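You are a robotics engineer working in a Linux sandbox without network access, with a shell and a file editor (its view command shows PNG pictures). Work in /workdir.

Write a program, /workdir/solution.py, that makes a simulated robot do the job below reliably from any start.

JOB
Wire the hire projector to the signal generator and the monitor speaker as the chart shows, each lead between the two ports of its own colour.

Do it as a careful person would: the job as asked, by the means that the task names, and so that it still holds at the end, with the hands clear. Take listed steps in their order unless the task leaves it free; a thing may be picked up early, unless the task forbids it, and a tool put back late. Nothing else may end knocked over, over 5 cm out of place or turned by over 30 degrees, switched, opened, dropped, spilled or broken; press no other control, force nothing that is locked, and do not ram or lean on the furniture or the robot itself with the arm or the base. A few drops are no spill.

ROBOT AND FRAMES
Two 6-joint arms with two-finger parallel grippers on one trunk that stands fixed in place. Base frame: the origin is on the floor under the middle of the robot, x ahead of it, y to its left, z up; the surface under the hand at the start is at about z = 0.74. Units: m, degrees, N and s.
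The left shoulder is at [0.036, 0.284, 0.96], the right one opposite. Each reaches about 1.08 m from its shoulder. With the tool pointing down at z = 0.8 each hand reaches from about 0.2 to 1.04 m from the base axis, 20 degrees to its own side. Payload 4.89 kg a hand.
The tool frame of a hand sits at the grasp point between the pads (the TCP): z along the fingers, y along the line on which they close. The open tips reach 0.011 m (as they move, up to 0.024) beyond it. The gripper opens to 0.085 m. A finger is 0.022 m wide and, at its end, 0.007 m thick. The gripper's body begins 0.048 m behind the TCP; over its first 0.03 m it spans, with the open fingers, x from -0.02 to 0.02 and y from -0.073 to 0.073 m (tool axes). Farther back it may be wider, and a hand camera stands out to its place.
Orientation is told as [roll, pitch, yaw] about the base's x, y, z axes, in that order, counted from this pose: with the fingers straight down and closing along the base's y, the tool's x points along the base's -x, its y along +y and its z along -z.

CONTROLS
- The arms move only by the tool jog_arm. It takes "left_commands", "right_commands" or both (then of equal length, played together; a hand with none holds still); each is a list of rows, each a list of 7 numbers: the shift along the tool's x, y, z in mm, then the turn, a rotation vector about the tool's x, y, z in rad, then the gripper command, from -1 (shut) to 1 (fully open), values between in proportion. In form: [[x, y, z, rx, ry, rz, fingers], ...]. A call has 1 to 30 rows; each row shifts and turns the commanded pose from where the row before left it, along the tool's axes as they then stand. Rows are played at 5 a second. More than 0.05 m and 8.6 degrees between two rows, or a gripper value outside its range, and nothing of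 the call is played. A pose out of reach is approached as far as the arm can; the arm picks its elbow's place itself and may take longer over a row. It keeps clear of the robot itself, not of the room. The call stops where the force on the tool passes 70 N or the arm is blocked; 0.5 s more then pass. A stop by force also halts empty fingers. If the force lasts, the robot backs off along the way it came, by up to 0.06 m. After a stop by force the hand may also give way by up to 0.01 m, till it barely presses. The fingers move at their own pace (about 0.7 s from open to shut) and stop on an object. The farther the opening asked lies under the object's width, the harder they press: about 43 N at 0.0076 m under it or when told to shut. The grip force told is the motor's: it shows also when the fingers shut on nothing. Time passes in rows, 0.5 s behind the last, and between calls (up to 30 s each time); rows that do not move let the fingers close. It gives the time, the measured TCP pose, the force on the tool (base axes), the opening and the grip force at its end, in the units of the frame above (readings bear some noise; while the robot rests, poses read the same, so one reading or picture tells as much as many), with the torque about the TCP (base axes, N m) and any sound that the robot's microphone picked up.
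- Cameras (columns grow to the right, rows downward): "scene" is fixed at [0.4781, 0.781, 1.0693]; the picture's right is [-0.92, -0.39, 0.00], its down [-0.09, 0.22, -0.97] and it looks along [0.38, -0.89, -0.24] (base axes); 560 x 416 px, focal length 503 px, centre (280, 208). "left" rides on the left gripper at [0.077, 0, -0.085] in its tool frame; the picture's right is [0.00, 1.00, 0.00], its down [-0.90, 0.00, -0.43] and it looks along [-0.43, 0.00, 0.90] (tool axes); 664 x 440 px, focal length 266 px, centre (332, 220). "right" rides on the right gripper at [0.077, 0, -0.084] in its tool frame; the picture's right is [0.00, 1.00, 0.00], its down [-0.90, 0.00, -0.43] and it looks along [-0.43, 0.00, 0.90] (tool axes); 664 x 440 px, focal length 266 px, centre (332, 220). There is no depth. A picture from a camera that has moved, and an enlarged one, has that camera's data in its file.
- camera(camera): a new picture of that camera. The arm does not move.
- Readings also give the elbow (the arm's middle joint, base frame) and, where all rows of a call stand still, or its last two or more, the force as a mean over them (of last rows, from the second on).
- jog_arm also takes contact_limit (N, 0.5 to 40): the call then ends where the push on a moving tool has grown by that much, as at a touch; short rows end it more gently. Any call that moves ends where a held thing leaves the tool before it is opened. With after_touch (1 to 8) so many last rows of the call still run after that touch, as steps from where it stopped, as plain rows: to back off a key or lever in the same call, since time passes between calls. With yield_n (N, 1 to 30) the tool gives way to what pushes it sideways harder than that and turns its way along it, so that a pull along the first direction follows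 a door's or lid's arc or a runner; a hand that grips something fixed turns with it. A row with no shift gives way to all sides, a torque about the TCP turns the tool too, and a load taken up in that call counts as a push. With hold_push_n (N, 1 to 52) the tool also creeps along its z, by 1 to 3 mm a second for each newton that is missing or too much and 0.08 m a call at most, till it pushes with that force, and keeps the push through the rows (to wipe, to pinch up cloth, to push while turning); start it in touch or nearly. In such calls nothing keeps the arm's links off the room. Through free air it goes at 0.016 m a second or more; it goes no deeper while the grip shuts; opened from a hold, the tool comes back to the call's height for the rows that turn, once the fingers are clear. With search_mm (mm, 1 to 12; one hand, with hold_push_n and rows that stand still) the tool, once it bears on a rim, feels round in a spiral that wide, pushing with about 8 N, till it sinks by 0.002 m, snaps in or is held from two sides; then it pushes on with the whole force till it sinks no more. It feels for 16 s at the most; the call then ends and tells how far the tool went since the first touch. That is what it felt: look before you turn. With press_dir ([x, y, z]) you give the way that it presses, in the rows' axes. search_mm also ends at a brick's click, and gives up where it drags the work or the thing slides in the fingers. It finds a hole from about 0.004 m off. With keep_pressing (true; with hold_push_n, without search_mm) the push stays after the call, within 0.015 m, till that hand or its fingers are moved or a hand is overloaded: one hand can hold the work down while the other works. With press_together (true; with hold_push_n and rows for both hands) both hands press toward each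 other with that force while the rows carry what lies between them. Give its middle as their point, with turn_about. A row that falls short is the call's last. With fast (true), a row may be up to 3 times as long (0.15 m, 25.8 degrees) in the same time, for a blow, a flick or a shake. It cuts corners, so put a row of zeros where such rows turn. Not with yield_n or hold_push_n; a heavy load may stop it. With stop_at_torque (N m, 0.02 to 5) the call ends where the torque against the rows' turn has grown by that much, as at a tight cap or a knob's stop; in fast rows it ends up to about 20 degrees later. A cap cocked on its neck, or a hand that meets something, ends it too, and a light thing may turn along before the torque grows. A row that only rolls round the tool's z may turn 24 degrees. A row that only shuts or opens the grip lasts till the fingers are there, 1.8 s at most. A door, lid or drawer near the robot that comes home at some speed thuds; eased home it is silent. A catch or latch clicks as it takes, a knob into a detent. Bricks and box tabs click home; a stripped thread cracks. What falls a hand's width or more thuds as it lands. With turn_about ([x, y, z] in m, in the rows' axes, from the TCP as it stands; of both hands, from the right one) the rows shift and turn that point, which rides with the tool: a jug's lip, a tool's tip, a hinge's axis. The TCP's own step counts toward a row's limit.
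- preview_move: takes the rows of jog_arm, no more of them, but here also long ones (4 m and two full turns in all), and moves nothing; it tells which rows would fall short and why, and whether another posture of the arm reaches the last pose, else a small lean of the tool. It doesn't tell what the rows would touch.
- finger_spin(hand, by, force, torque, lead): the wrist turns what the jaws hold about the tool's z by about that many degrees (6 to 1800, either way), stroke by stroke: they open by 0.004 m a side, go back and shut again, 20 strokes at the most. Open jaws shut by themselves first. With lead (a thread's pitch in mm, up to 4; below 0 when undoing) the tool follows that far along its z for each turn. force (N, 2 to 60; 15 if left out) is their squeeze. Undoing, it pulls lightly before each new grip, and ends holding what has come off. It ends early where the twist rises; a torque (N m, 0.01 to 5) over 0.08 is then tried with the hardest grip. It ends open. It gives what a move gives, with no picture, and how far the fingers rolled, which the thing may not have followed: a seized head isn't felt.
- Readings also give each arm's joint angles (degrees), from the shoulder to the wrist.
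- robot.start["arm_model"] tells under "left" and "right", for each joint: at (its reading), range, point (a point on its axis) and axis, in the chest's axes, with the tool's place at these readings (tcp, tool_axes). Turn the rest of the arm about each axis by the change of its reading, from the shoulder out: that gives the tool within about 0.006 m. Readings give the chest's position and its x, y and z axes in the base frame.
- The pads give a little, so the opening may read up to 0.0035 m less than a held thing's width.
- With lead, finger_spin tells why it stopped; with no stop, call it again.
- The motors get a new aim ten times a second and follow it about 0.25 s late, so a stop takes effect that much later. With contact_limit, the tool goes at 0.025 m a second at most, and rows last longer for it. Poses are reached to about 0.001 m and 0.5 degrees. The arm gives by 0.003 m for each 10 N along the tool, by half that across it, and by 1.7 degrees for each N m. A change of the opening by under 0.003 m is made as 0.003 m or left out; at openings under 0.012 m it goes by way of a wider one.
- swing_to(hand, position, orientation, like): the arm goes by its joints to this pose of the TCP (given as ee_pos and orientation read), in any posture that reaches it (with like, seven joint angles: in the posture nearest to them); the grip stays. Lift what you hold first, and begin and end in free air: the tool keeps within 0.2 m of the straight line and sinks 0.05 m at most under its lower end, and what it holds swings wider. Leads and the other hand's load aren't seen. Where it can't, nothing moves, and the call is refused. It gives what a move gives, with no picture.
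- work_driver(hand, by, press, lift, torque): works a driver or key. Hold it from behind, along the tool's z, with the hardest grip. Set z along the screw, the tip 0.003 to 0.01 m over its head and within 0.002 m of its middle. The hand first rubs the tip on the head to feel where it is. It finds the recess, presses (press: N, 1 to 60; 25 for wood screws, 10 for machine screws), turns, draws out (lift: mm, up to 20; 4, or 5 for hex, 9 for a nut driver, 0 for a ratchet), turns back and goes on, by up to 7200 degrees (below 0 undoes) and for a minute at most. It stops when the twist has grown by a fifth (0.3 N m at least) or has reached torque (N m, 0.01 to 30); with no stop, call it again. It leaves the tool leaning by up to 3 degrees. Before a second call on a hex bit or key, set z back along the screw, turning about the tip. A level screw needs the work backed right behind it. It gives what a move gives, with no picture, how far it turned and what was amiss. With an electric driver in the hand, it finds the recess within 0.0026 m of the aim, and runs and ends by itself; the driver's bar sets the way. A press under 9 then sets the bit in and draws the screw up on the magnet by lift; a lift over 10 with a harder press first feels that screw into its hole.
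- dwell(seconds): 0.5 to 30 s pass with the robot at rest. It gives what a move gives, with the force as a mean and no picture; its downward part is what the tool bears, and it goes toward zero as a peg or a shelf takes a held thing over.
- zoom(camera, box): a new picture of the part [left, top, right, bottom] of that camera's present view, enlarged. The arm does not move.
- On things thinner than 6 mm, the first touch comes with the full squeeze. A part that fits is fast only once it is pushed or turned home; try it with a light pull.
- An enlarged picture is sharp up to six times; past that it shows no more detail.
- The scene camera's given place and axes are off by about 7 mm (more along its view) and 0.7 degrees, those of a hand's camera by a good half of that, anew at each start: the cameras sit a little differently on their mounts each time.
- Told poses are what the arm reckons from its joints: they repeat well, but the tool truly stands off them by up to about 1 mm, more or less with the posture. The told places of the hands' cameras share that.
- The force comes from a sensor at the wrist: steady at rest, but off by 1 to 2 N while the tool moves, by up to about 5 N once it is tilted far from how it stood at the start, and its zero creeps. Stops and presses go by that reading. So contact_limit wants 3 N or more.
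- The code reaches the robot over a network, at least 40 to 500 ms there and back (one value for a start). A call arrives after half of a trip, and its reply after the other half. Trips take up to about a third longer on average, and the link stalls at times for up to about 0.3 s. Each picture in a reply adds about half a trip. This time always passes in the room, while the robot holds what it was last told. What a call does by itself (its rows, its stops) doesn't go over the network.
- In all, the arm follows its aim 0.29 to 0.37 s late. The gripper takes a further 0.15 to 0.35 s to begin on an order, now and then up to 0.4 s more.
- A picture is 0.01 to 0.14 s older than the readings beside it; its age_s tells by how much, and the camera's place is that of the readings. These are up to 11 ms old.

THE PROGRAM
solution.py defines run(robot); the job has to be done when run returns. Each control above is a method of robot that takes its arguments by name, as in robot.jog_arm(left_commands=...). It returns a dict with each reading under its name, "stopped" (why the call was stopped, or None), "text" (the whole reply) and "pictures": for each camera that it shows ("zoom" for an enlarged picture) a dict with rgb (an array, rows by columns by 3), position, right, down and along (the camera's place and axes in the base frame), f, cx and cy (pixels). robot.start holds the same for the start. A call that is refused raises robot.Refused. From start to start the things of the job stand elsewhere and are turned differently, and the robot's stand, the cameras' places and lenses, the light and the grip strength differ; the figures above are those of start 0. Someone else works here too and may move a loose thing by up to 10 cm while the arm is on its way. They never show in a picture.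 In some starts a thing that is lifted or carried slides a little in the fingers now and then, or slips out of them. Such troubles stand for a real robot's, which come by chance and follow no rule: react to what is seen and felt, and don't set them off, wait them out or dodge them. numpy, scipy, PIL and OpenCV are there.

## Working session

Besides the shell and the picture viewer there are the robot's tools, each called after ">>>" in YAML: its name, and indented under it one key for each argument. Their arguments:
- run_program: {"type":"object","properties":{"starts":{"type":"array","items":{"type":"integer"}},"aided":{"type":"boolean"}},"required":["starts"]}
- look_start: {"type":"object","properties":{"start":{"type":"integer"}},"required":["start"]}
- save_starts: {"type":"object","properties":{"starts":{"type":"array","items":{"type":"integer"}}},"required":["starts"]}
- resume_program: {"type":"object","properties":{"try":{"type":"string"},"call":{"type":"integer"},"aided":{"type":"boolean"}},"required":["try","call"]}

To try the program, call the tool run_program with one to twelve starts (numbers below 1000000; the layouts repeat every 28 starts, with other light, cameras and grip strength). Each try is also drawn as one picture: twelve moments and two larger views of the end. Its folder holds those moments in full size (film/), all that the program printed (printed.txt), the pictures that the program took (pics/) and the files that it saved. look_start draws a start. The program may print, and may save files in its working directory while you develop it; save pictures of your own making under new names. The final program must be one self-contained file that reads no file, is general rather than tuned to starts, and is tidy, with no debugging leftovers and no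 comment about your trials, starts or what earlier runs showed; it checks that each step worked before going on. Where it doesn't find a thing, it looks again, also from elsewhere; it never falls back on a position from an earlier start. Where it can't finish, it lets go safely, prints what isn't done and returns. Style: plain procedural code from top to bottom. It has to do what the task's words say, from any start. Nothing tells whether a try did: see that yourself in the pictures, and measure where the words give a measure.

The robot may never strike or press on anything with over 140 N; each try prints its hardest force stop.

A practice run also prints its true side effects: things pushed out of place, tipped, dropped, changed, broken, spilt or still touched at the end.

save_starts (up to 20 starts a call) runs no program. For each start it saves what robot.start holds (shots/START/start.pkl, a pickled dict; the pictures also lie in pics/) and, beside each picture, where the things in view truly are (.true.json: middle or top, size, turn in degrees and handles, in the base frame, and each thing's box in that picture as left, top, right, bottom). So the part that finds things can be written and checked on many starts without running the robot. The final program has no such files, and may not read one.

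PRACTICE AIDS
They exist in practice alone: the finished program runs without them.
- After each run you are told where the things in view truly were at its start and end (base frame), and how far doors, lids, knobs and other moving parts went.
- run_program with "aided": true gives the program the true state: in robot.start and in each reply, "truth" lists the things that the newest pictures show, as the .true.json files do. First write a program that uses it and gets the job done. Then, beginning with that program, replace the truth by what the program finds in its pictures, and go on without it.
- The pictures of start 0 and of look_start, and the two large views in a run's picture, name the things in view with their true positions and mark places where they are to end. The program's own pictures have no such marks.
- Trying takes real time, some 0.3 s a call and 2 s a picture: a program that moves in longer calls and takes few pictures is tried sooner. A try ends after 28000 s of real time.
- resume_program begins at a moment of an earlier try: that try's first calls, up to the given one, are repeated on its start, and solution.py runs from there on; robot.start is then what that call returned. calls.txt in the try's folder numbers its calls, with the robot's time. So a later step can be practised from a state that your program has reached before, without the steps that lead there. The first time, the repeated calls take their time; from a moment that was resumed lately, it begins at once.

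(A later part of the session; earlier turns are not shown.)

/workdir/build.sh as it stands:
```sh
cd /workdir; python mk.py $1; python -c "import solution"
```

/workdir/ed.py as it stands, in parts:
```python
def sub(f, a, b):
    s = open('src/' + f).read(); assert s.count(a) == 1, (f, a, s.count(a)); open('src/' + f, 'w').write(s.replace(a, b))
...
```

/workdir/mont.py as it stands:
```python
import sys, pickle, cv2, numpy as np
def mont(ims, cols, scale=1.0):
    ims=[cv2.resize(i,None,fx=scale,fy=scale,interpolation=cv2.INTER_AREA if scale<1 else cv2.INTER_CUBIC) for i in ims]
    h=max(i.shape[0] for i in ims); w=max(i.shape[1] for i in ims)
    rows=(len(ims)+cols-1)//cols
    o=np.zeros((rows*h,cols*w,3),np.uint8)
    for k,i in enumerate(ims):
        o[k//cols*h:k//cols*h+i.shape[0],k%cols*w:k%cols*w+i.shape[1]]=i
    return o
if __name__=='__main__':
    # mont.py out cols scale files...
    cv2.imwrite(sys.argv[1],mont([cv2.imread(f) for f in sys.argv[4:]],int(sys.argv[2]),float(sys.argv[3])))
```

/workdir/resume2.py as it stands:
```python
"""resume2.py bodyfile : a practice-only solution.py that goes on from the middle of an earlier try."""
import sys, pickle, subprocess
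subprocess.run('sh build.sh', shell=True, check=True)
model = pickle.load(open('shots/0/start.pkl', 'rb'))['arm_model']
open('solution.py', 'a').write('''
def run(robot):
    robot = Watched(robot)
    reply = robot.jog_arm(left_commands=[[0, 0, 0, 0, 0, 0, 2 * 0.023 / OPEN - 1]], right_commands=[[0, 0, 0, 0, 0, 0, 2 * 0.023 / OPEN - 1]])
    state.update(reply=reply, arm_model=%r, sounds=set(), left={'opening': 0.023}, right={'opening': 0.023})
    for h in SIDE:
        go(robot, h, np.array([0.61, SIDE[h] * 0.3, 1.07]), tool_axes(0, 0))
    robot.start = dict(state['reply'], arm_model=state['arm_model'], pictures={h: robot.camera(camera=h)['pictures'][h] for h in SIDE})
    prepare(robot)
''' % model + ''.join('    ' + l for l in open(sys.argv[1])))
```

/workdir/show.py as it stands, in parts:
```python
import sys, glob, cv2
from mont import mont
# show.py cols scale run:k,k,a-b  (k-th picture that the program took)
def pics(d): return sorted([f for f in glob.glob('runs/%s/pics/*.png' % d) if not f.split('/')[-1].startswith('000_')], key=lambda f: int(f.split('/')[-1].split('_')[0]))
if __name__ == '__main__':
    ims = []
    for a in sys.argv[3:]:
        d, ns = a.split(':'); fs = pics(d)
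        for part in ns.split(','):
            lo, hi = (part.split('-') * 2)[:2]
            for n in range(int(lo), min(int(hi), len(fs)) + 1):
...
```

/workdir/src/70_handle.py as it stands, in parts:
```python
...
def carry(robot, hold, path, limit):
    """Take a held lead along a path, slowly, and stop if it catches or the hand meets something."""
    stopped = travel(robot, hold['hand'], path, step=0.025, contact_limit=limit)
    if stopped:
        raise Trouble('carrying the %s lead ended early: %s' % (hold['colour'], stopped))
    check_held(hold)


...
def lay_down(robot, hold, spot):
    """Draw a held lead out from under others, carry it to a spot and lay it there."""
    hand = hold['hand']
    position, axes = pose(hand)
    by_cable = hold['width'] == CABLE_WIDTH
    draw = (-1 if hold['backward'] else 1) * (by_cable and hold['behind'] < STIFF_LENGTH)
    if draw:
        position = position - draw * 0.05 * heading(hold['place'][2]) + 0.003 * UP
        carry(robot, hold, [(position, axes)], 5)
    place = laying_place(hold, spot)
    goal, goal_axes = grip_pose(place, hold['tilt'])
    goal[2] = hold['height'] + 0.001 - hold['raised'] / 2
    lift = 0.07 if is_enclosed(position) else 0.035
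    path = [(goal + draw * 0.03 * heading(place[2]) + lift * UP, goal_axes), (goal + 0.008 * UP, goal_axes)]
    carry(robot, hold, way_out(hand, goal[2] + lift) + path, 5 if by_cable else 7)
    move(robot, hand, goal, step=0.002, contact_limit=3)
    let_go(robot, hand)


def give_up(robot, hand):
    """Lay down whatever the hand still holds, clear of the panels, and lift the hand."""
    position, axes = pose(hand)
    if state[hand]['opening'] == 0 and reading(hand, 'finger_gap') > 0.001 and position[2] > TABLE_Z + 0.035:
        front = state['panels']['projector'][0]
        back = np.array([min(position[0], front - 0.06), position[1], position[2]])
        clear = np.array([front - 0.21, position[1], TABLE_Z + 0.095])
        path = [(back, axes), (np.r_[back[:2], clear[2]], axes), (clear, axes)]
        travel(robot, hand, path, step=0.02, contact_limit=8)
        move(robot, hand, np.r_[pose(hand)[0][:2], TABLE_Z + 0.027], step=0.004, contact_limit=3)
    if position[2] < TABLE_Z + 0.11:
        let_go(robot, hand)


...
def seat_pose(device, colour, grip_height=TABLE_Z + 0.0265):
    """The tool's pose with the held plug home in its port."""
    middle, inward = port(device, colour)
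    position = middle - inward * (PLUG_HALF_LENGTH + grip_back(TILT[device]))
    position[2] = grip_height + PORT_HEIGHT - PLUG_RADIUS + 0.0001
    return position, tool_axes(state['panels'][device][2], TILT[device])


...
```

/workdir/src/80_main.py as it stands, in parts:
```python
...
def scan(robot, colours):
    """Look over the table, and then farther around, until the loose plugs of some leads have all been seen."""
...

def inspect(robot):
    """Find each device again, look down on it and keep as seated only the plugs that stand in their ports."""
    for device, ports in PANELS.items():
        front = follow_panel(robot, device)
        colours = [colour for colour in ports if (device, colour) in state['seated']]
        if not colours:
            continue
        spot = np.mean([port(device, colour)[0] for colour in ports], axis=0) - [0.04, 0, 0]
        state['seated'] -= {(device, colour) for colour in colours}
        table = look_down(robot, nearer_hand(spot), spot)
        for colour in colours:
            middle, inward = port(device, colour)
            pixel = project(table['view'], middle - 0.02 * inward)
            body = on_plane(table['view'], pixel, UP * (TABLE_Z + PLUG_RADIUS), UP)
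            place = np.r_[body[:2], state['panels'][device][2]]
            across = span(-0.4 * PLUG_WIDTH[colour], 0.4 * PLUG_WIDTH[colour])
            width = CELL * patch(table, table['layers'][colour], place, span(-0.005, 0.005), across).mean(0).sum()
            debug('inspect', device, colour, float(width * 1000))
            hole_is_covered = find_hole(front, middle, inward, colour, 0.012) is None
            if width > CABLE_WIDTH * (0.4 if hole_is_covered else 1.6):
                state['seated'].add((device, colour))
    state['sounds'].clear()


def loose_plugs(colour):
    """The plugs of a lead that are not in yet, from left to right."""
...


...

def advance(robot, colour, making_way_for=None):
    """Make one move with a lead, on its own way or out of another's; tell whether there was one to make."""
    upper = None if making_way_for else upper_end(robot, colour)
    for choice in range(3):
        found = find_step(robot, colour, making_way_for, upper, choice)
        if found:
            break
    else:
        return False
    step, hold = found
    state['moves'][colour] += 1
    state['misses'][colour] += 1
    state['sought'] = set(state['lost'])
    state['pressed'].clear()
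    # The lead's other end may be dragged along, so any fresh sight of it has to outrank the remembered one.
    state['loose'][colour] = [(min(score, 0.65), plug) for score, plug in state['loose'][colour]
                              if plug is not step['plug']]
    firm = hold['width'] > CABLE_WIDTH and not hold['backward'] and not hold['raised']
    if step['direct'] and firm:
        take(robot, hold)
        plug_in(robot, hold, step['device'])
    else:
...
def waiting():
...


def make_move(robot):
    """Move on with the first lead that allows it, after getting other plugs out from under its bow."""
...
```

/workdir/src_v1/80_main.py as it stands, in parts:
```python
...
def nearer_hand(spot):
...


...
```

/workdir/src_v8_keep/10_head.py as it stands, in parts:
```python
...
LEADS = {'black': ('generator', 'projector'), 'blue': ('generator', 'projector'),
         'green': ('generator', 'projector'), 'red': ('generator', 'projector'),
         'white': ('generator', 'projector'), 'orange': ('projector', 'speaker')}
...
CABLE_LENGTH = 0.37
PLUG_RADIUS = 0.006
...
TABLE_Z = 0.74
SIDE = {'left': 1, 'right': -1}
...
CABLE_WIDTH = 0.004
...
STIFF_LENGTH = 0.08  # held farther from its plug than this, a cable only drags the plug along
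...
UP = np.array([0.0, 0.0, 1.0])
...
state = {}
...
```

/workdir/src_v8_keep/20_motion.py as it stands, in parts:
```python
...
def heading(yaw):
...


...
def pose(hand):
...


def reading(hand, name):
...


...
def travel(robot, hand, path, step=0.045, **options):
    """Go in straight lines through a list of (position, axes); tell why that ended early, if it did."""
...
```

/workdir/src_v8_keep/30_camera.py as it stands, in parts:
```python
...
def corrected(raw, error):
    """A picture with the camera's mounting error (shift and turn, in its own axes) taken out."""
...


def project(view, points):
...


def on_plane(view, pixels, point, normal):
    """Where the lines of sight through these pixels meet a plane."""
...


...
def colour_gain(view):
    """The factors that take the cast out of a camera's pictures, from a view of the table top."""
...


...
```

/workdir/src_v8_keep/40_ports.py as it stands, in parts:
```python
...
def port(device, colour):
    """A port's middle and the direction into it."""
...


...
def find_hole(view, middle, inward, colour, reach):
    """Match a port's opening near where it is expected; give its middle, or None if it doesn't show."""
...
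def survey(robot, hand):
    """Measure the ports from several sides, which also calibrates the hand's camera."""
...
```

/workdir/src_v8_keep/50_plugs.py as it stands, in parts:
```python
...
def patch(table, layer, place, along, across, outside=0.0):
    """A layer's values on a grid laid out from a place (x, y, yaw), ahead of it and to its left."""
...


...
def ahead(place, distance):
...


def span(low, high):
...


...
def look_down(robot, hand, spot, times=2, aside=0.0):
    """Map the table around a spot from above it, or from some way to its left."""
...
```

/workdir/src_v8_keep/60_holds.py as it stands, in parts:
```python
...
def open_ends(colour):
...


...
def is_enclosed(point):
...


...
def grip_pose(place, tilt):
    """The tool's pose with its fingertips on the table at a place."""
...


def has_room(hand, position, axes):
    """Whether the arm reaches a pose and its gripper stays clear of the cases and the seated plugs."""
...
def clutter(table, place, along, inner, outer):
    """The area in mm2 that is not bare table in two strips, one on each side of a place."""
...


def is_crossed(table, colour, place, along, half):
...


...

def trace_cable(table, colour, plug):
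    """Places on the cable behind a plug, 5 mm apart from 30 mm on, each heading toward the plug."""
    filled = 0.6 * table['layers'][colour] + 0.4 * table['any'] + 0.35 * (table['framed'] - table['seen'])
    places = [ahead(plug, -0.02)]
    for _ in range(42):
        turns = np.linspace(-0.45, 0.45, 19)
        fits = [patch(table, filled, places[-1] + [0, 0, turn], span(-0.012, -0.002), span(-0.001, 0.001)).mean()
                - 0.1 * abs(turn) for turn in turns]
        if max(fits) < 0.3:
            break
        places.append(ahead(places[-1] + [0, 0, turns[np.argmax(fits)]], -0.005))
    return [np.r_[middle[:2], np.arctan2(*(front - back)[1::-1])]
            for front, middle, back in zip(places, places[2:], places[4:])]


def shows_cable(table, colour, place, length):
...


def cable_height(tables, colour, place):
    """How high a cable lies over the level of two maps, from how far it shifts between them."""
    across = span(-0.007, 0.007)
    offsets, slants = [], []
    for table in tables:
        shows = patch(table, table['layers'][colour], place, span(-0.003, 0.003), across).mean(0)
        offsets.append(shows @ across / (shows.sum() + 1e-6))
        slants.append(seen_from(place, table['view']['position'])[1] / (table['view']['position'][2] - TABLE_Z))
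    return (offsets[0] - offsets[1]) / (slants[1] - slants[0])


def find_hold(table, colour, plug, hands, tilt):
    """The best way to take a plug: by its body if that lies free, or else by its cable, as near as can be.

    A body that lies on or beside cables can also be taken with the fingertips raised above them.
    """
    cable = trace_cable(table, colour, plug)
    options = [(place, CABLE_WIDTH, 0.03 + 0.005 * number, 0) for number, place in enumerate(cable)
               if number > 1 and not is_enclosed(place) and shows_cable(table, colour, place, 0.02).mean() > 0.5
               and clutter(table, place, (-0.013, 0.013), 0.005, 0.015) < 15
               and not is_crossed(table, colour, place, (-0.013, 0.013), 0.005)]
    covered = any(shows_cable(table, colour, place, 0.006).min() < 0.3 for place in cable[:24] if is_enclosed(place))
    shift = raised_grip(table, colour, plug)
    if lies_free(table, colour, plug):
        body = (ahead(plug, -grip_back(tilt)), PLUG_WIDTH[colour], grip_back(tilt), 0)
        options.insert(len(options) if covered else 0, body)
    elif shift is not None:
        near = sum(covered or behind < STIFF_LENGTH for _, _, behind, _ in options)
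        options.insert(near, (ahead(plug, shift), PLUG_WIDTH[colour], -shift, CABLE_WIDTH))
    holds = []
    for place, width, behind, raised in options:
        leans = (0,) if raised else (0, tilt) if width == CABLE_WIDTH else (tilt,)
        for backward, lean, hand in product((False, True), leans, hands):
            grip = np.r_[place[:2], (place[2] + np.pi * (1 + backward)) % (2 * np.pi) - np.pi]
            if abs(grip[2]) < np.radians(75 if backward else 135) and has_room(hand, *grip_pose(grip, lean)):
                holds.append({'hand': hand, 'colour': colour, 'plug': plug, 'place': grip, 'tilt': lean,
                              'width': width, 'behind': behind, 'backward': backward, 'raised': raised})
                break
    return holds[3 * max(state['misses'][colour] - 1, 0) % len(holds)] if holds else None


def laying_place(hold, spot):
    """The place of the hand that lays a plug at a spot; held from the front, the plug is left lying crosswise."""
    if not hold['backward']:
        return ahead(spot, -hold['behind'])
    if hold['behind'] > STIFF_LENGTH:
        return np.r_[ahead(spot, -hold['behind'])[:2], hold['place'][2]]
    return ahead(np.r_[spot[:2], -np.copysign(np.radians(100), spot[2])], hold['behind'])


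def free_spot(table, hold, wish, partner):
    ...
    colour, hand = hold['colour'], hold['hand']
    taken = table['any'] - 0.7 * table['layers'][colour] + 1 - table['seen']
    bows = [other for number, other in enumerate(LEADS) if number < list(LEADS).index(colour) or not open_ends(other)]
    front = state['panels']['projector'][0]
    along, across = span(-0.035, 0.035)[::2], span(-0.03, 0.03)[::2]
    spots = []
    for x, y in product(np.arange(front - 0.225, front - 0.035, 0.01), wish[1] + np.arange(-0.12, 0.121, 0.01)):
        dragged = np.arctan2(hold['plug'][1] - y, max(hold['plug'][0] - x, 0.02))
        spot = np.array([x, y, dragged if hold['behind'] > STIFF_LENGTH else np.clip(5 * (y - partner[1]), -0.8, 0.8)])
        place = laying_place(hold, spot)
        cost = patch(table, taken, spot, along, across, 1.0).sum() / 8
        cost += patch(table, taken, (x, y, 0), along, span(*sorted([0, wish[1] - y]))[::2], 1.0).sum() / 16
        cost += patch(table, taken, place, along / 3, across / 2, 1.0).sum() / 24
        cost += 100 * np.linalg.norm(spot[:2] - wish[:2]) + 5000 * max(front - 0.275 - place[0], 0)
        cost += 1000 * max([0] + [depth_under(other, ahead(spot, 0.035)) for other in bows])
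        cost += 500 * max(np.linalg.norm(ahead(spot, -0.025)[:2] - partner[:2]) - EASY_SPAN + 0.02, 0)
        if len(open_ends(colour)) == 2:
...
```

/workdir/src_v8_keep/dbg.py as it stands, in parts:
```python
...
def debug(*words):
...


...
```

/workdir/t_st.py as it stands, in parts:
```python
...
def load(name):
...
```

```bash
cd /workdir && cp -r src src_v9_keep && cat > e1.py <<'EOF'
from ed import *
# tracing
sub('60_holds.py', '''def trace_cable(table, colour, plug):''', '''def trace_cable(table, colour, plug, length=0.21):''')
sub('60_holds.py', '''    for _ in range(42):''', '''    for _ in range(round(length / 0.005)):''')
sub('60_holds.py', '''def cable_height(''', '''def cable_is_free(table, colour, place):
    """Whether the fingers can take a cable at a place and nothing else with it."""
    return (not is_enclosed(place) and shows_cable(table, colour, place, 0.02).mean() > 0.5
            and clutter(table, place, (-0.013, 0.013), 0.005, 0.015) < 15
            and not is_crossed(table, colour, place, (-0.013, 0.013), 0.005))


def cable_height(''')
sub('60_holds.py', '''               if number > 1 and not is_enclosed(place) and shows_cable(table, colour, place, 0.02).mean() > 0.5
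               and clutter(table, place, (-0.013, 0.013), 0.005, 0.015) < 15
               and not is_crossed(table, colour, place, (-0.013, 0.013), 0.005)]
''', '''               if number > 1 and cable_is_free(table, colour, place)]
''')
sub('60_holds.py', '''                holds.append({'hand': hand, 'colour': colour, 'plug': plug, 'place': grip, 'tilt': lean,
                              'width': width, 'behind': behind, 'backward': backward, 'raised': raised})
''', '''                holds.append({'hand': hand, 'colour': colour, 'plug': plug, 'place': grip, 'tilt': lean, 'width': width,
                              'behind': behind, 'backward': backward, 'raised': raised, 'hangs': False})
''')
sub('60_holds.py', '''def laying_place(hold, spot):''', '''def find_hanging_hold(table, colour, known):
    """Follow a cable from one of its plugs; if it runs off the table, give the hold nearest to the other plug."""
    cable = trace_cable(table, colour, known, CABLE_LENGTH + 0.02)
    off_table = table['framed'] - table['seen']
    debug('   hanging?', colour, len(cable), cable[::6], cable[-1:])
    if not cable or patch(table, off_table, cable[-1], span(-0.02, 0.02), span(-0.01, 0.01)).mean() < 0.1:
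        return None
    for number, place in reversed(list(enumerate(cable))):
        hand, behind = nearer_hand(place), CABLE_LENGTH - 0.005 * number
        if (behind < 0.19 and abs(place[2]) < np.radians(135) and cable_is_free(table, colour, place)
                and has_room(hand, *grip_pose(place, 0))):
            return {'hand': hand, 'colour': colour, 'plug': cable[-1], 'place': place, 'tilt': 0, 'width': CABLE_WIDTH,
                    'behind': behind, 'backward': True, 'raised': 0, 'hangs': True}
    return None


def is_dragged(hold):
    return hold['behind'] > STIFF_LENGTH and not hold['hangs']


def laying_place(hold, spot):''')
sub('60_holds.py', '''    if hold['behind'] > STIFF_LENGTH:
        return np.r_''', '''    if is_dragged(hold):
        return np.r_''')
sub('60_holds.py', "dragged if hold['behind'] > STIFF_LENGTH else", "dragged if is_dragged(hold) else")

# laying down
sub('70_handle.py', '''    """Draw a held lead out from under others, carry it to a spot and lay it there."""''',
    '''    """Draw a held lead out from under others or up over the table's edge, carry it to a spot and lay it there."""''')
sub('70_handle.py', '''    draw = (-1 if hold['backward'] else 1) * (by_cable and hold['behind'] < STIFF_LENGTH)
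    if draw:
        position = position - draw * 0.05 * heading(hold['place'][2]) + 0.003 * UP
''', '''    draw = (-1 if hold['backward'] else 1) * (by_cable and not is_dragged(hold))
    if draw:
        position = position - draw * 0.05 * heading(hold['place'][2]) + (0.07 if hold['hangs'] else 0.003) * UP
''')
sub('70_handle.py', '''    lift = 0.07 if is_enclosed(position) else 0.035''', '''    lift = 0.09 if hold['hangs'] else 0.07 if is_enclosed(position) else 0.035''')

# the job
sub('80_main.py', '''def inspect(robot):''', '''def seated_plug(table, device, colour):
    """Where a plug in its port shows on a map, which takes all things to lie on the table."""
    middle, inward = port(device, colour)
    body = on_plane(table['view'], project(table['view'], middle - 0.02 * inward), UP * (TABLE_Z + PLUG_RADIUS), UP)
    return np.r_[body[:2], state['panels'][device][2]]


def inspect(robot):''')
sub('80_main.py', '''            middle, inward = port(device, colour)
            pixel = project(table['view'], middle - 0.02 * inward)
            body = on_plane(table['view'], pixel, UP * (TABLE_Z + PLUG_RADIUS), UP)
            place = np.r_[body[:2], state['panels'][device][2]]
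''', '''            place = seated_plug(table, device, colour)
''')
sub('80_main.py', "find_hole(front, middle, inward, colour, 0.012) is None\n", "find_hole(front, *port(device, colour), colour, 0.012) is None\n")
sub('80_main.py', '''def advance(robot, colour, making_way_for=None):''', '''def find_hanging_step(robot, colour):
    """For a lead with one plug missing, the move and the hold that bring it back over the table's edge, or None."""
    ends, plugs = open_ends(colour), loose_plugs(colour)
    if len(plugs) != len(ends) - 1:
        return None
    device = next((device for device in LEADS[colour] if device not in ends), None)
    partner = ahead(plugs[0], -0.025) if plugs else port(device, colour)[0] - 0.04 * port(device, colour)[1]
    side = np.sign(np.mean([port(end, colour)[0][1] for end in ends]) - partner[1])
    front = state['panels']['projector'][0]
    for aside in (0.1 * side, -0.1 * side):
        spot = np.array([front - 0.21, partner[1] + aside])
        table = look_down(robot, nearer_hand(spot), spot, 1.4)
        hold = find_hanging_hold(table, colour, plugs[0] if plugs else seated_plug(table, device, colour))
        debug('HANGING', colour, hold)
        if hold:
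            wish = np.array([front - 0.16, partner[1] + side * (0.09 + hold['behind'])])
            return {'plug': None, 'direct': False, 'wish': wish, 'partner': partner}, hold
    return None


def advance(robot, colour, making_way_for=None):''')
sub('80_main.py', '''    else:
        return False
    step, hold = found
''', '''    else:
        found = not making_way_for and find_hanging_step(robot, colour)
    if not found:
        return False
    step, hold = found
''')
sub('80_main.py', '''    state['sought'] = set(state['lost'])
''', '''    state['lost'].discard(colour)
    state['sought'] = set(state['lost'])
''')
EOF
python e1.py && sh build.sh && cat > calib.py <<'EOF'
"""calib.py RUN: the survey of a run, redone from its pictures"""
import sys, pickle, numpy as np, solution as S, tools, show
d = sys.argv[1]
model = pickle.load(open('shots/0/start.pkl', 'rb'))['arm_model']
files = iter(show.pics(d))
S.state.update(panels={}, port_z=0.782, reply={'time_s': 0})
for h in S.SIDE:
    raw = tools.load('runs/%s/pics/000_%s.png' % (d, h))
    S.state[h] = {'error': np.zeros(6), 'gain': S.colour_gain(S.corrected(raw, np.zeros(6)))}
def look(robot, hand, *a):
    raw = tools.load(next(files)); return S.corrected(dict(raw, rgb=raw['rgb'] * S.state[hand]['gain']), S.state[hand]['error'])
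S.look = look; S.move = lambda *a, **k: None; S.facing = lambda *a: None; S.debug = lambda *a: None
for h in S.SIDE: S.survey(None, h)
for h in S.SIDE:
    print("state['%s'].update(error=np.array(%s), gain=np.array(%s, np.float32))" % (h, S.state[h]['error'].round(6).tolist(), S.state[h]['gain'].astype(float).round(3).tolist()))
print("state.update(port_z=%.4f, panels={%s})" % (S.state['port_z'], ', '.join("'%s': np.array(%s)" % (k, v.round(4).tolist()) for k, v in S.state['panels'].items())))
EOF
python calib.py 041_start238 | tee cal238.txt; python calib.py 041_start240 | tee cal240.txt; sed -n 178,186p runs/041_start240/calls.txt
```

```text
state['left'].update(error=np.array([0.000333, -9.6e-05, 0.002152, 0.001569, -0.003641, -0.009348]), gain=np.array([1.079, 1.0, 0.921], np.float32))
state['right'].update(error=np.array([0.003663, -0.003362, -0.001175, 0.000229, -0.005595, 0.003282]), gain=np.array([1.072, 1.0, 0.957], np.float32))
state.update(port_z=0.7824, panels={'generator': np.array([0.881, 0.2939, -0.0027]), 'projector': np.array([0.8806, 0.054, -0.0006]), 'speaker': np.array([0.8804, -0.3101, -0.0])})
state['left'].update(error=np.array([-0.000742, -0.002387, -0.006064, 0.004076, -0.004101, -0.006624]), gain=np.array([1.018, 1.0, 1.011], np.float32))
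state['right'].update(error=np.array([-0.000581, 0.001224, -0.008072, 0.003415, -5.3e-05, -0.008792]), gain=np.array([0.978, 1.0, 1.044], np.float32))
state.update(port_z=0.7835, panels={'generator': np.array([0.8706, 0.3904, 0.0045]), 'projector': np.array([0.8804, 0.1539, -0.0006]), 'speaker': np.array([0.875, -0.1993, -0.0])})
178 291.2 s jog_arm
179 294.3 s jog_arm
180 294.4 s zoom
181 297.9 s jog_arm
182 300.4 s jog_arm
183 300.5 s zoom
184 303.5 s jog_arm
185 303.6 s zoom
186 307.6 s jog_arm
```

```bash
cd /workdir && cat > tail.txt <<'EOF'
state['loose'] = {colour: [] for colour in LEADS}
began = state['reply']['time_s']
for _ in range(3):
    try:
        scan(robot, waiting())
        while open_ends(WANTED) and state['reply']['time_s'] < began + 600 and make_move(robot):
            pass
        break
    except Trouble as trouble:
        debug('TROUBLE', trouble)
        for hand in SIDE:
            give_up(robot, hand)
        inspect(robot)
spot = port('projector', 'green')[0][:2] + [-0.2, 0.1]
look_down(robot, 'left', spot, 1)
print('\n'.join(l[:400] for l in LOG if 'inspect' not in l and 'free?' not in l and 'top?' not in l))
EOF
(cat cal240.txt; echo "WANTED = 'green'"; echo "state['seated'] = {('projector', 'green'), ('projector', 'black'), ('generator', 'black')}"; cat tail.txt) > body240.py
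(cat cal238.txt; echo "WANTED = 'black'"; echo "state['seated'] = {('projector', 'green'), ('projector', 'black')}"; cat tail.txt) > body238.py
python resume2.py body240.py && python -c "import solution"
```

```text
(no output)
```

>>> resume_program:
  try: "041_start240"
  call: 180
  aided: false

```text
start 240: the program ran to its end; ended at 913 s after 359 calls; force stops 0; side effects: set hire on the floor; set red lead a on the floor; set red lead b on the floor; set black lead a on the floor; set black lead b on the floor; picture: runs/042_start240/film.png
truly, at the start (base frame, m): green lead middle [0.711, 0.112, 0.743]; green plug middle [0.829, 0.135, 0.746], turned -93.0 degrees; green plug middle [0.826, 0.075, 0.746], turned -93.0 degrees; blue lead middle [0.62, 0.322, 0.742]; blue plug middle [0.722, 0.385, 0.746], turned -73.0 degrees; blue plug middle [0.74, 0.328, 0.746], turned -73.0 degrees; red lead middle [0.662, 0.021, 0.743]; red plug middle [0.782, 0.028, 0.746], turned -101.0 degrees; red plug middle [0.77, -0.031, 0.746], turned -101.0 degrees; black lead middle [0.7, 0.256, 0.743]; black plug middle [0.812, 0.291, 0.746], turned -87.0 degrees; black plug middle [0.815, 0.231, 0.746], turned -87.0 degrees; white lead middle [0.711, -0.164, 0.743]; white plug middle [0.83, -0.148, 0.746], turned -97.0 degrees; white plug middle [0.822, -0.208, 0.746], turned -97.0 degrees; orange lead middle [0.683, -0.338, 0.743]
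truly, at the end (base frame, m): green lead middle [0.728, 0.303, 0.757]; green plug middle [0.659, 0.299, 0.746], turned -41.0 degrees; green plug middle [0.742, 0.143, 0.746], turned 159.0 degrees; blue lead middle [0.675, 0.39, 0.739]; blue plug middle [0.86, 0.367, 0.782], turned -92.0 degrees; blue plug middle [0.582, 0.372, 0.635], turned 83.0 degrees; red lead middle [0.64, 0.316, 0.003]; red plug middle [0.555, 0.235, 0.008], turned -12.0 degrees; red plug middle [0.592, 0.212, 0.007], turned -46.0 degrees; black lead middle [0.427, 0.255, 0.017]; black plug middle [0.369, 0.122, 0.006], turned -38.0 degrees; black plug middle [0.528, 0.213, 0.008], turned -31.0 degrees; white lead middle [0.57, 0.135, 0.729]; white plug middle [0.67, 0.028, 0.746], turned 58.0 degrees; white plug middle [0.66, 0.252, 0.746], turned 127.0 degrees; orange lead middle [0.683, -0.338, 0.743]
ector', False) ('right', 0.012, 0.007997038133351213, False, 0)
[644 p60]    spot [ 0.6694 -0.0851 -0.35  ] wish [ 0.6542 -0.0851] 1.521
[647 p61]    hover 0.8002 [ 2.2737 -0.8866] 0.1614
[651 p61]    touch [ 0.0998 -0.6294  0.9026] [-1.3  1.5  1.2]
[653 p61]    shut 12.4 29.6 766.8
[682 p64] step green None 0 (array([ 1.0038,  0.5402, -0.0005]), 'generator', True) None
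[694 p67] step white None 0 (array([ 0.6705, -0.0781,  0.0001]), 'projector', True) ('right', 0.012, 0.007997038133351213, False, 0)
[697 p68]    hover 0.856 [ 1.0893 -0.6237] 0.02458
[701 p68]    touch [-0.0508  0.2353  0.9026] [-1.3  0.8  1.6]
[703 p68]    shut 12 29.7 767
[717 p71] TROUBLE the white port of the projector does not show where it was
[754 p72] follow generator 0.7236 [1.6 5.3 0. ] -1.375
[754 p72] follow generator 0.7232 [1.7 5.4 0. ] -1.375
[759 p74] follow projector 0.04657 [17.6 17.6  0. ] -2.75
[759 p74] follow projector 0.1374 [100.  -91.3   0. ] 0
[761 p75] HEARD jog_arm ['heard: pop, pop, pop, pop, thud, thud, thud, thud']
[765 p75] HEARD jog_arm ['heard: thud']
[768 p76] follow speaker 0.9666 [ 0.7 -0.   0. ] 0
[828 p92] scan 15 ['black', 'blue', 'green', 'red', 'white', 'orange'] {'black': [], 'blue': [], 'green': [[0.79, 0.85, 0.21, -0.45], [0.76, 1.03, 0.47, 0.54], [0.76, 1.0, 0.55, 0.13], [0.57, 0.89, 0.55, -2.91], [0.54, 0.99, 0.44, -2.49], [0.51, 0.96, 0.55, -3.01], [0.49, 0.83, 0.27, 2.47]], 'red': [], 'white': [[0.89, 0.67, 0.02, 0.46], [0.89, 0.66, 0.06, 1.32]], 'orange': [[0.9, 0.79, -0.28, 0.2
[833 p94] step green black 0 (array([ 0.8528,  0.2102, -0.4499]), 'projector', False) None
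[835 p95]    hanging? black 0 [] []
[835 p95] HANGING black None
[838 p96]    hanging? black 0 [] []
[838 p96] HANGING black None
[845 p99] step green blue 0 (array([ 0.7925,  0.3057, -2.174 ]), 'projector', False) None
[848 p100]    hanging? blue 0 [] []
[848 p100] HANGING blue None
[850 p101]    hanging? blue 0 [] []
[850 p101] HANGING blue None
[857 p105] step green None 0 (array([ 1.0041,  0.4694, -0.0017]), 'projector', True) None
[865 p108] step green None 1 (array([1.0033, 0.4708, 0.0435]), 'generator', False) None
[871 p110] CROSSED white [6, 0] -5.036 2.028
[873 p111] step white None 0 (array([0.6657, 0.0172, 0.4544]), 'generator', False) ('left', 0.004, 0.055, False, 0)
[876 p112]    spot [0.6494 0.2541 0.8   ] wish [0.6655 0.2441] 1.995
[880 p113]    cable 0.7993 1.735e-14
[884 p113]    touch [ 0.1207 -0.0279  1.    ] [0.  0.9 0. ]
[886 p113]    shut 2.8 29.9 765.7
```

```bash
cd /workdir && cp final_041.py solution.py && ls runs/042_start240 && cut -c1-330 runs/042_start240/printed.txt | head -120
```

```text
calls.txt
film
film.png
log.txt
pics
printed.txt
solution.py
[363 p18] scan 15 ['blue', 'green', 'red', 'white', 'orange'] {'blue': [[0.9, 0.67, 0.17, -0.81], [0.87, 0.72, 0.38, 0.3]], 'green': [], 'red': [[0.92, 0.77, -0.03, -0.18], [0.91, 0.78, 0.03, -0.06]], 'white': [[0.9, 0.82, -0.21, -0.12], [0.76, 0.83, -0.15, -0.14]], 'orange': [[0.91, 0.79, -0.28, 0.23], [0.87, 0.8, -0.34, 0.23]]
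[366 p19] step blue None 0 (array([0.7191, 0.3836, 0.3036]), 'generator', True) ('left', 0.012, 0.007997038133351213, False, 0)
[369 p20]    hover 0.8241 [ 2.6782 -0.6114] -0.04008
[373 p20]    touch [-0.4268  0.0042  0.6026] [-0.3 -0.3  0.2]
[375 p20]    shut 12.4 29.1 767.1
[383 p21]    hole [-3.0614  0.0244  0.    ] aim 0
[388 p21]    met [-4.6858  0.9788 -0.4   ] [ 2.9  0.9 -0.7]
[389 p21]    probe True [-0.5  0.4  0.2]
[398 p21]    push 0.0^0.0:-0,-1,0 0.5^0.1:5,0,1 2.1^0.1:4,-0,1 4.1^0.1:7,1,1 4.8^0.2:11,1,1 5.4^0.3:14,0,1 6.3^-0.1:17,-0,1 7.1^-0.1:19,1,1 9.4^1.3:21,0,2 [-20.8   0.    2.3]
[401 p21]    probe True [-0.2  0.2  1.1]
[402 p21]    home blue generator left set() [3.5142 1.4788 2.3   ] [ -0.1 -15.1   0. ]
[409 p21]    behind [-24.4792  -0.6842  -1.2   ] 8.4
[415 p21]    push 0.0^0.0:1,-0,-1 0.3^0.0:6,-0,0 0.7^-0.2:12,-1,2 0.8^-0.2:16,-0,1 1.8^-0.3:21,1,2 5.5^-0.1:15,-0,-1* [-18.1   1.3   0.9]
[421 p22] follow generator 0.9619 [2.3 0.7 0. ] 0
[423 p23] step blue None 0 (array([ 0.6764,  0.1683, -1.3141]), 'projector', True) ('left', 0.012, 0.007997038133351213, False, 0)
[428 p24]    hover 0.8274 [1.7978 0.4316] 0.09109
[431 p24]    touch [0.1156 0.2024 0.6026] [-0.3  0.7  0.3]
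[434 p24]    shut 12.4 30.1 767
[444 p25]    hole [-3.5451 -0.9514  0.    ] aim 0.8778
[448 p25]    met [-3.2392 -0.0402 -0.4   ] [ 2.6 -1.1 -0.7]
[450 p25]    probe True [-1.1  0.2  0.2]
[457 p25]    push 0.0^0.0:3,-1,0 2.0^0.1:4,-0,1 3.5^0.2:5,-0,1 4.2^0.2:8,-0,2 5.6^0.3:12,1,3 7.5^0.2:11,0,1 9.2^0.2:11,0,1* [-14.8   0.5   1. ]
[458 p25]    home blue projector left {'snap'} [ 5.9608  0.2598 -0.2   ] [  0.1 -14.7  -0.4]
[463 p26] follow projector 0.9449 [ 1.6 -0.   0. ] 0
[466 p27]    hanging? green 75 [array([ 0.8608,  0.1403, -0.0006]), array([0.8309, 0.14  , 0.0494]), array([0.8009, 0.1381, 0.0619]), array([0.7716, 0.1326, 0.3244]), array([0.7442, 0.1205, 0.4994]), array([0.7194, 0.1036, 0.6744]), array([0.6936, 0.089 , 0.237 ]), array([ 0.6644,  0.0924, -0.3881]), array([ 0.6406,  0.1102, -0.
[466 p27] HANGING green {'hand': 'left', 'colour': 'green', 'plug': array([ 0.568 ,  0.2178, -0.9506]), 'place': array([ 0.6073,  0.1599, -1.0506]), 'tilt': 0, 'width': 0.004, 'behind': 0.07, 'backward': True, 'raised': 0, 'hangs': True}
[468 p28]    spot [0.7035 0.313  0.8   ] wish [0.7185 0.313 ] 1.504
[472 p29]    cable 0.7965 3
[476 p29]    touch [-0.6608  0.2059  1.    ] [0.  1.  0.4]
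[478 p29]    shut 2 29.5 765.5
[490 p29] TROUBLE carrying the green lead ended early: stopped in row 8 (left hand): the force on the tool changed by as much as was asked; the commanded pose now lies on the row's line, as far along as the tool got
[500 p30] follow generator 0.7722 [0.7 1.6 0. ] 0
[500 p30] follow generator 0.771 [1.  1.7 0. ] -0.6875
[505 p32] follow projector 0.07416 [ 4.4 -7.4  0. ] 0
[505 p32] follow projector 0.8413 [-11.7  28.7   0. ] -4.813
[514 p34] follow speaker 0.9678 [ 0.7 -0.   0. ] 0
[524 p36] HEARD jog_arm ['heard: thud']
[577 p49] HEARD jog_arm ['heard: thud, thud']
[580 p50] scan 15 ['green', 'red', 'white', 'orange'] {'green': [[0.79, 1.0, 0.55, -0.0], [0.73, 1.02, 0.48, 0.36], [0.59, 0.88, 0.55, -3.17], [0.59, 0.82, 0.15, -0.12], [0.55, 0.75, 0.04, -0.31], [0.53, 0.7, 0.27, 2.97], [0.52, 0.7, 0.05, 2.78], [0.52, 0.94, 0.55, -3.09], [0.51, 0.82, 0.04, 2.86]], 'red': [], 'white': [[0.9, 0.
[583 p52] step green None 0 (array([1.0019, 0.545 , 0.0774]), 'generator', True) None
[590 p53] step white None 0 (array([ 0.8296, -0.1467, -0.126 ]), 'generator', False) ('right', 0.012, 0.007997038133351213, False, 0)
[594 p54]    spot [0.6694 0.0064 0.8   ] wish [0.6655 0.0064] 0.394
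[599 p55]    hover 0.794 [ 1.9667 -0.5448] 0.0546
[603 p55]    touch [0.1872 0.7362 0.8026] [-0.7  1.9  1.1]
[605 p55]    shut 12.4 29.5 767.1
[634 p58] step green None 0 (array([0.9977, 0.5444, 0.0778]), 'generator', True) None
[640 p59] step white None 0 (array([ 0.8187, -0.2051, -0.159 ]), 'projector', False) ('right', 0.012, 0.007997038133351213, False, 0)
[644 p60]    spot [ 0.6694 -0.0851 -0.35  ] wish [ 0.6542 -0.0851] 1.521
[647 p61]    hover 0.8002 [ 2.2737 -0.8866] 0.1614
[651 p61]    touch [ 0.0998 -0.6294  0.9026] [-1.3  1.5  1.2]
[653 p61]    shut 12.4 29.6 766.8
[682 p64] step green None 0 (array([ 1.0038,  0.5402, -0.0005]), 'generator', True) None
[694 p67] step white None 0 (array([ 0.6705, -0.0781,  0.0001]), 'projector', True) ('right', 0.012, 0.007997038133351213, False, 0)
[697 p68]    hover 0.856 [ 1.0893 -0.6237] 0.02458
[701 p68]    touch [-0.0508  0.2353  0.9026] [-1.3  0.8  1.6]
[703 p68]    shut 12 29.7 767
[717 p71] TROUBLE the white port of the projector does not show where it was
[754 p72] follow generator 0.7236 [1.6 5.3 0. ] -1.375
[754 p72] follow generator 0.7232 [1.7 5.4 0. ] -1.375
[759 p74] follow projector 0.04657 [17.6 17.6  0. ] -2.75
[759 p74] follow projector 0.1374 [100.  -91.3   0. ] 0
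[761 p75] HEARD jog_arm ['heard: pop, pop, pop, pop, thud, thud, thud, thud']
[765 p75] HEARD jog_arm ['heard: thud']
[768 p76] follow speaker 0.9666 [ 0.7 -0.   0. ] 0
[828 p92] scan 15 ['black', 'blue', 'green', 'red', 'white', 'orange'] {'black': [], 'blue': [], 'green': [[0.79, 0.85, 0.21, -0.45], [0.76, 1.03, 0.47, 0.54], [0.76, 1.0, 0.55, 0.13], [0.57, 0.89, 0.55, -2.91], [0.54, 0.99, 0.44, -2.49], [0.51, 0.96, 0.55, -3.01], [0.49, 0.83, 0.27, 2.47]], 'red': [], 'white': [[0.89, 0.67, 0.0
[833 p94] step green black 0 (array([ 0.8528,  0.2102, -0.4499]), 'projector', False) None
[835 p95]    hanging? black 0 [] []
[835 p95] HANGING black None
[838 p96]    hanging? black 0 [] []
[838 p96] HANGING black None
[845 p99] step green blue 0 (array([ 0.7925,  0.3057, -2.174 ]), 'projector', False) None
[848 p100]    hanging? blue 0 [] []
[848 p100] HANGING blue None
[850 p101]    hanging? blue 0 [] []
[850 p101] HANGING blue None
[857 p105] step green None 0 (array([ 1.0041,  0.4694, -0.0017]), 'projector', True) None
[865 p108] step green None 1 (array([1.0033, 0.4708, 0.0435]), 'generator', False) None
[871 p110] CROSSED white [6, 0] -5.036 2.028
[873 p111] step white None 0 (array([0.6657, 0.0172, 0.4544]), 'generator', False) ('left', 0.004, 0.055, False, 0)
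[876 p112]    spot [0.6494 0.2541 0.8   ] wish [0.6655 0.2441] 1.995
[880 p113]    cable 0.7993 1.735e-14
[884 p113]    touch [ 0.1207 -0.0279  1.    ] [0.  0.9 0. ]
[886 p113]    shut 2.8 29.9 765.7
```

View /workdir/runs/042_start240/film.png

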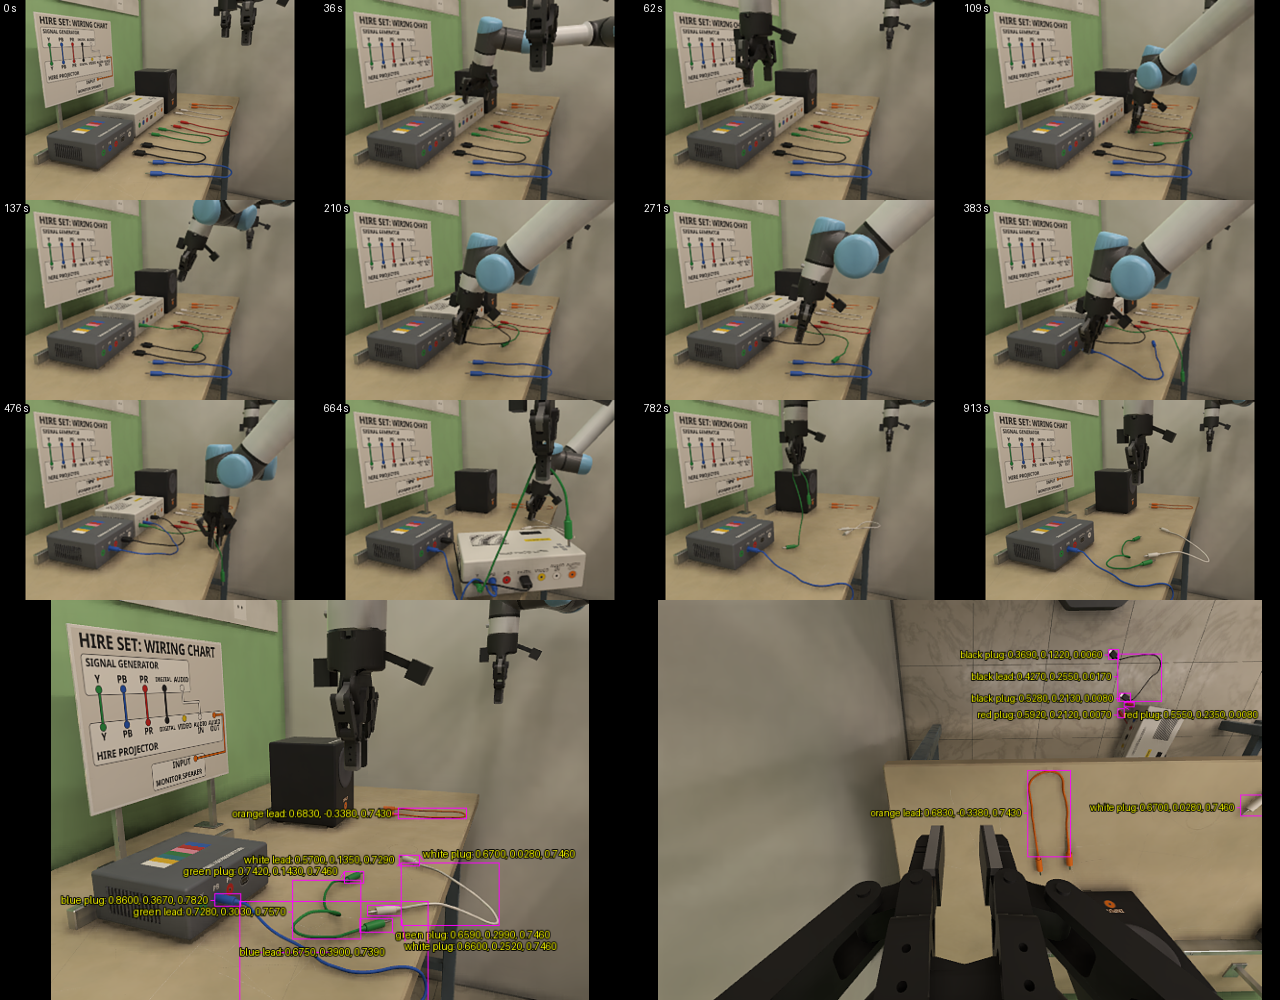

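```bash
cd /workdir && python - <<'EOF'
import glob
from show import pics
fs = pics('042_start240'); print(len(fs), [f.split('/')[-1] for f in fs[:3]], [f.split('/')[-1] for f in fs[60:80]])
EOF
grep -n "" runs/042_start240/calls.txt | awk -F: '{print $2}' | awk '$2>460 && $2<512' | tr '\n' ';'; ls runs/042_start240/film; python show.py 3 0.8 042_start240:27-35
```

```text
116 ['212_zoom.png', '216_left.png', '217_right.png'] ['437_zoom.png', '439_zoom.png', '451_zoom.png', '454_zoom.png', '456_zoom.png', '459_zoom.png', '462_zoom.png', '464_zoom.png', '466_zoom.png', '473_zoom.png', '475_zoom.png', '477_zoom.png', '488_zoom.png', '490_zoom.png', '492_zoom.png', '494_zoom.png', '497_zoom.png', '500_zoom.png', '502_zoom.png', '506_zoom.png']
291 461.1 s jog_arm;292 463.2 s jog_arm;293 463.2 s zoom;294 465.5 s jog_arm;295 465.6 s zoom;296 467.7 s jog_arm;297 467.8 s zoom;298 471.8 s jog_arm;299 471.9 s zoom;300 473.1 s jog_arm;301 475.5 s jog_arm;302 476.5 s jog_arm;303 478.4 s jog_arm;304 482.5 s jog_arm;305 489.6 s jog_arm;306 491.8 s jog_arm;307 496.1 s jog_arm;308 500.4 s jog_arm;309 500.5 s zoom;310 502.5 s jog_arm;311 502.6 s zoom;312 505.2 s jog_arm;313 505.3 s zoom;314 507.5 s jog_arm;315 507.6 s zoom;316 511.3 s jog_arm;00_0s.png
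01_36s.png
02_62s.png
03_109s.png
04_137s.png
05_210s.png
06_271s.png
07_383s.png
08_476s.png
09_664s.png
10_782s.png
11_913s.png
```

View /workdir/v/a.png

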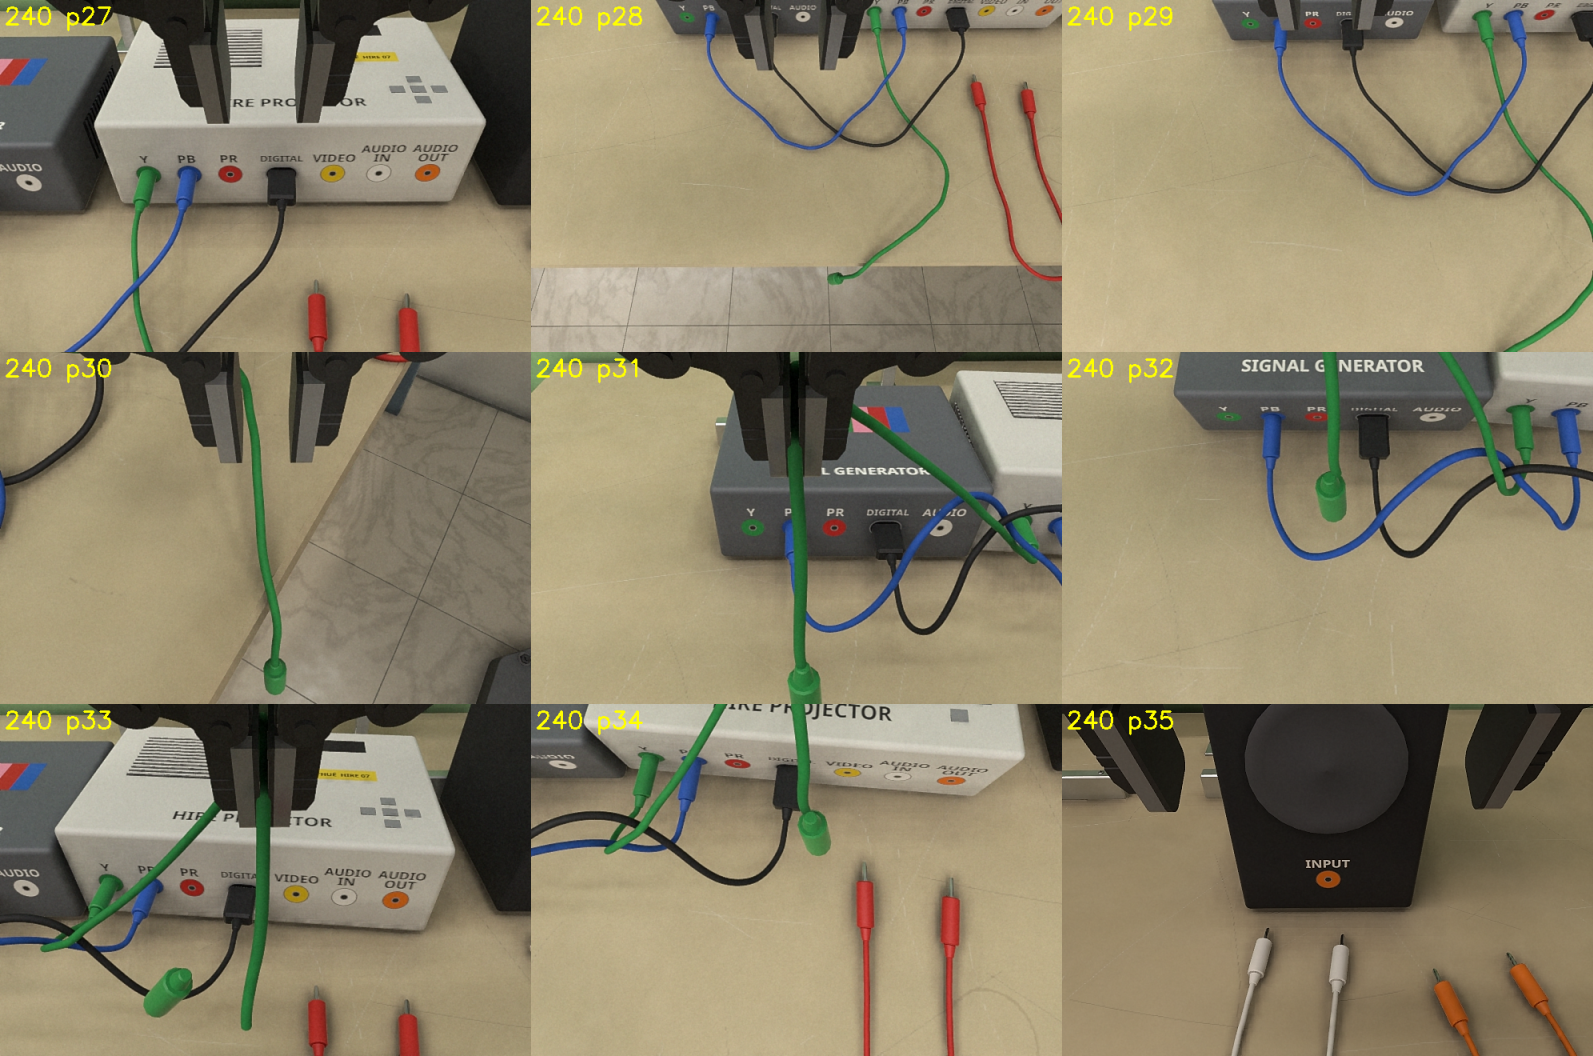

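```bash
cd /workdir && cat > e1.py <<'EOF'
from ed import *
sub('70_handle.py', """    if position[2] < TABLE_Z + 0.11:
        let_go""", """    if state[hand]['opening'] == 0 or position[2] < TABLE_Z + 0.11:
        let_go""")
sub('70_handle.py', """    stopped = travel(robot, hold['hand'], path, step=0.025, contact_limit=limit)
    if stopped:
""", """    debug('   carry from', pose(hold['hand'])[0], reading(hold['hand'], 'force'), 'to', [p.round(3) for p, _ in path])
    stopped = travel(robot, hold['hand'], path, step=0.025, contact_limit=limit)
    debug('   carried', pose(hold['hand'])[0], reading(hold['hand'], 'orientation'), reading(hold['hand'], 'force'), reading(hold['hand'], 'wrist_torque'), stopped and state['reply']['text'].split(chr(10))[-2:])
    if stopped:
""")
sub('70_handle.py', "(0.07 if hold['hangs'] else 0.003) * UP", "(0.06 if hold['hangs'] else 0.003) * UP")
sub('70_handle.py', "lift = 0.09 if hold['hangs'] else", "lift = min(hold['behind'], 0.12) if hold['hangs'] else")
sub('60_holds.py', "trace_cable(table, colour, known, CABLE_LENGTH + 0.02)", "trace_cable(table, colour, known, CABLE_LENGTH + 0.06)")
sub('60_holds.py', "CABLE_LENGTH - 0.005 * number", "CABLE_LENGTH + 0.035 - 0.005 * number")
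sub('60_holds.py', "behind < 0.19", "behind < 0.21")
sub('60_holds.py', "len(cable), cable[::6], cable[-1:])", "len(cable), [c.round(2).tolist() for c in cable[::12] + cable[-1:]])")
EOF
python e1.py && ls shots | tr '\n' ' '; python - <<'EOF'
import pickle
for s in (0,1,2,3):
    d = pickle.load(open('/workdir/shots/%d/start.pkl' % s, 'rb')); print(s, d['left_ee_pos'], d['right_ee_pos'])
EOF
stat -c '%y %n' runs/041_start238/film.png runs/041_start256/film.png runs/042_start240/film.png; grep -n "def give_up" -A14 src/70_handle.py
```

```text
0 1 10 11 12 13 14 15 16 17 18 19 2 20 21 22 23 24 25 26 27 3 4 5 6 7 8 9 0 [0.6114, 0.189, 1.0725] [0.6131, -0.355, 1.0795]
1 [0.531, 0.1807, 1.1136] [0.5162, -0.2183, 1.1146]
2 [0.5207, 0.2077, 1.0749] [0.5044, -0.2443, 1.1013]
3 [0.5514, 0.1019, 1.0512] [0.6033, -0.3238, 1.0274]
1970-01-01 00:00:00.000000000 +0000 runs/041_start238/film.png
1970-01-01 00:00:00.000000000 +0000 runs/041_start256/film.png
1970-01-01 00:00:00.000000000 +0000 runs/042_start240/film.png
101:def give_up(robot, hand):
102-    """Lay down whatever the hand still holds, clear of the panels, and lift the hand."""
103-    position, axes = pose(hand)
104-    if state[hand]['opening'] == 0 and reading(hand, 'finger_gap') > 0.001 and position[2] > TABLE_Z + 0.035:
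105-        front = state['panels']['projector'][0]
106-        back = np.array([min(position[0], front - 0.06), position[1], position[2]])
107-        clear = np.array([front - 0.21, position[1], TABLE_Z + 0.095])
108-        path = [(back, axes), (np.r_[back[:2], clear[2]], axes), (clear, axes)]
109-        travel(robot, hand, path, step=0.02, contact_limit=8)
110-        move(robot, hand, np.r_[pose(hand)[0][:2], TABLE_Z + 0.027], step=0.004, contact_limit=3)
111-    if state[hand]['opening'] == 0 or position[2] < TABLE_Z + 0.11:
112-        let_go(robot, hand)
113-
114-
115-# ---------------------------------------------------------------- plugging in
```

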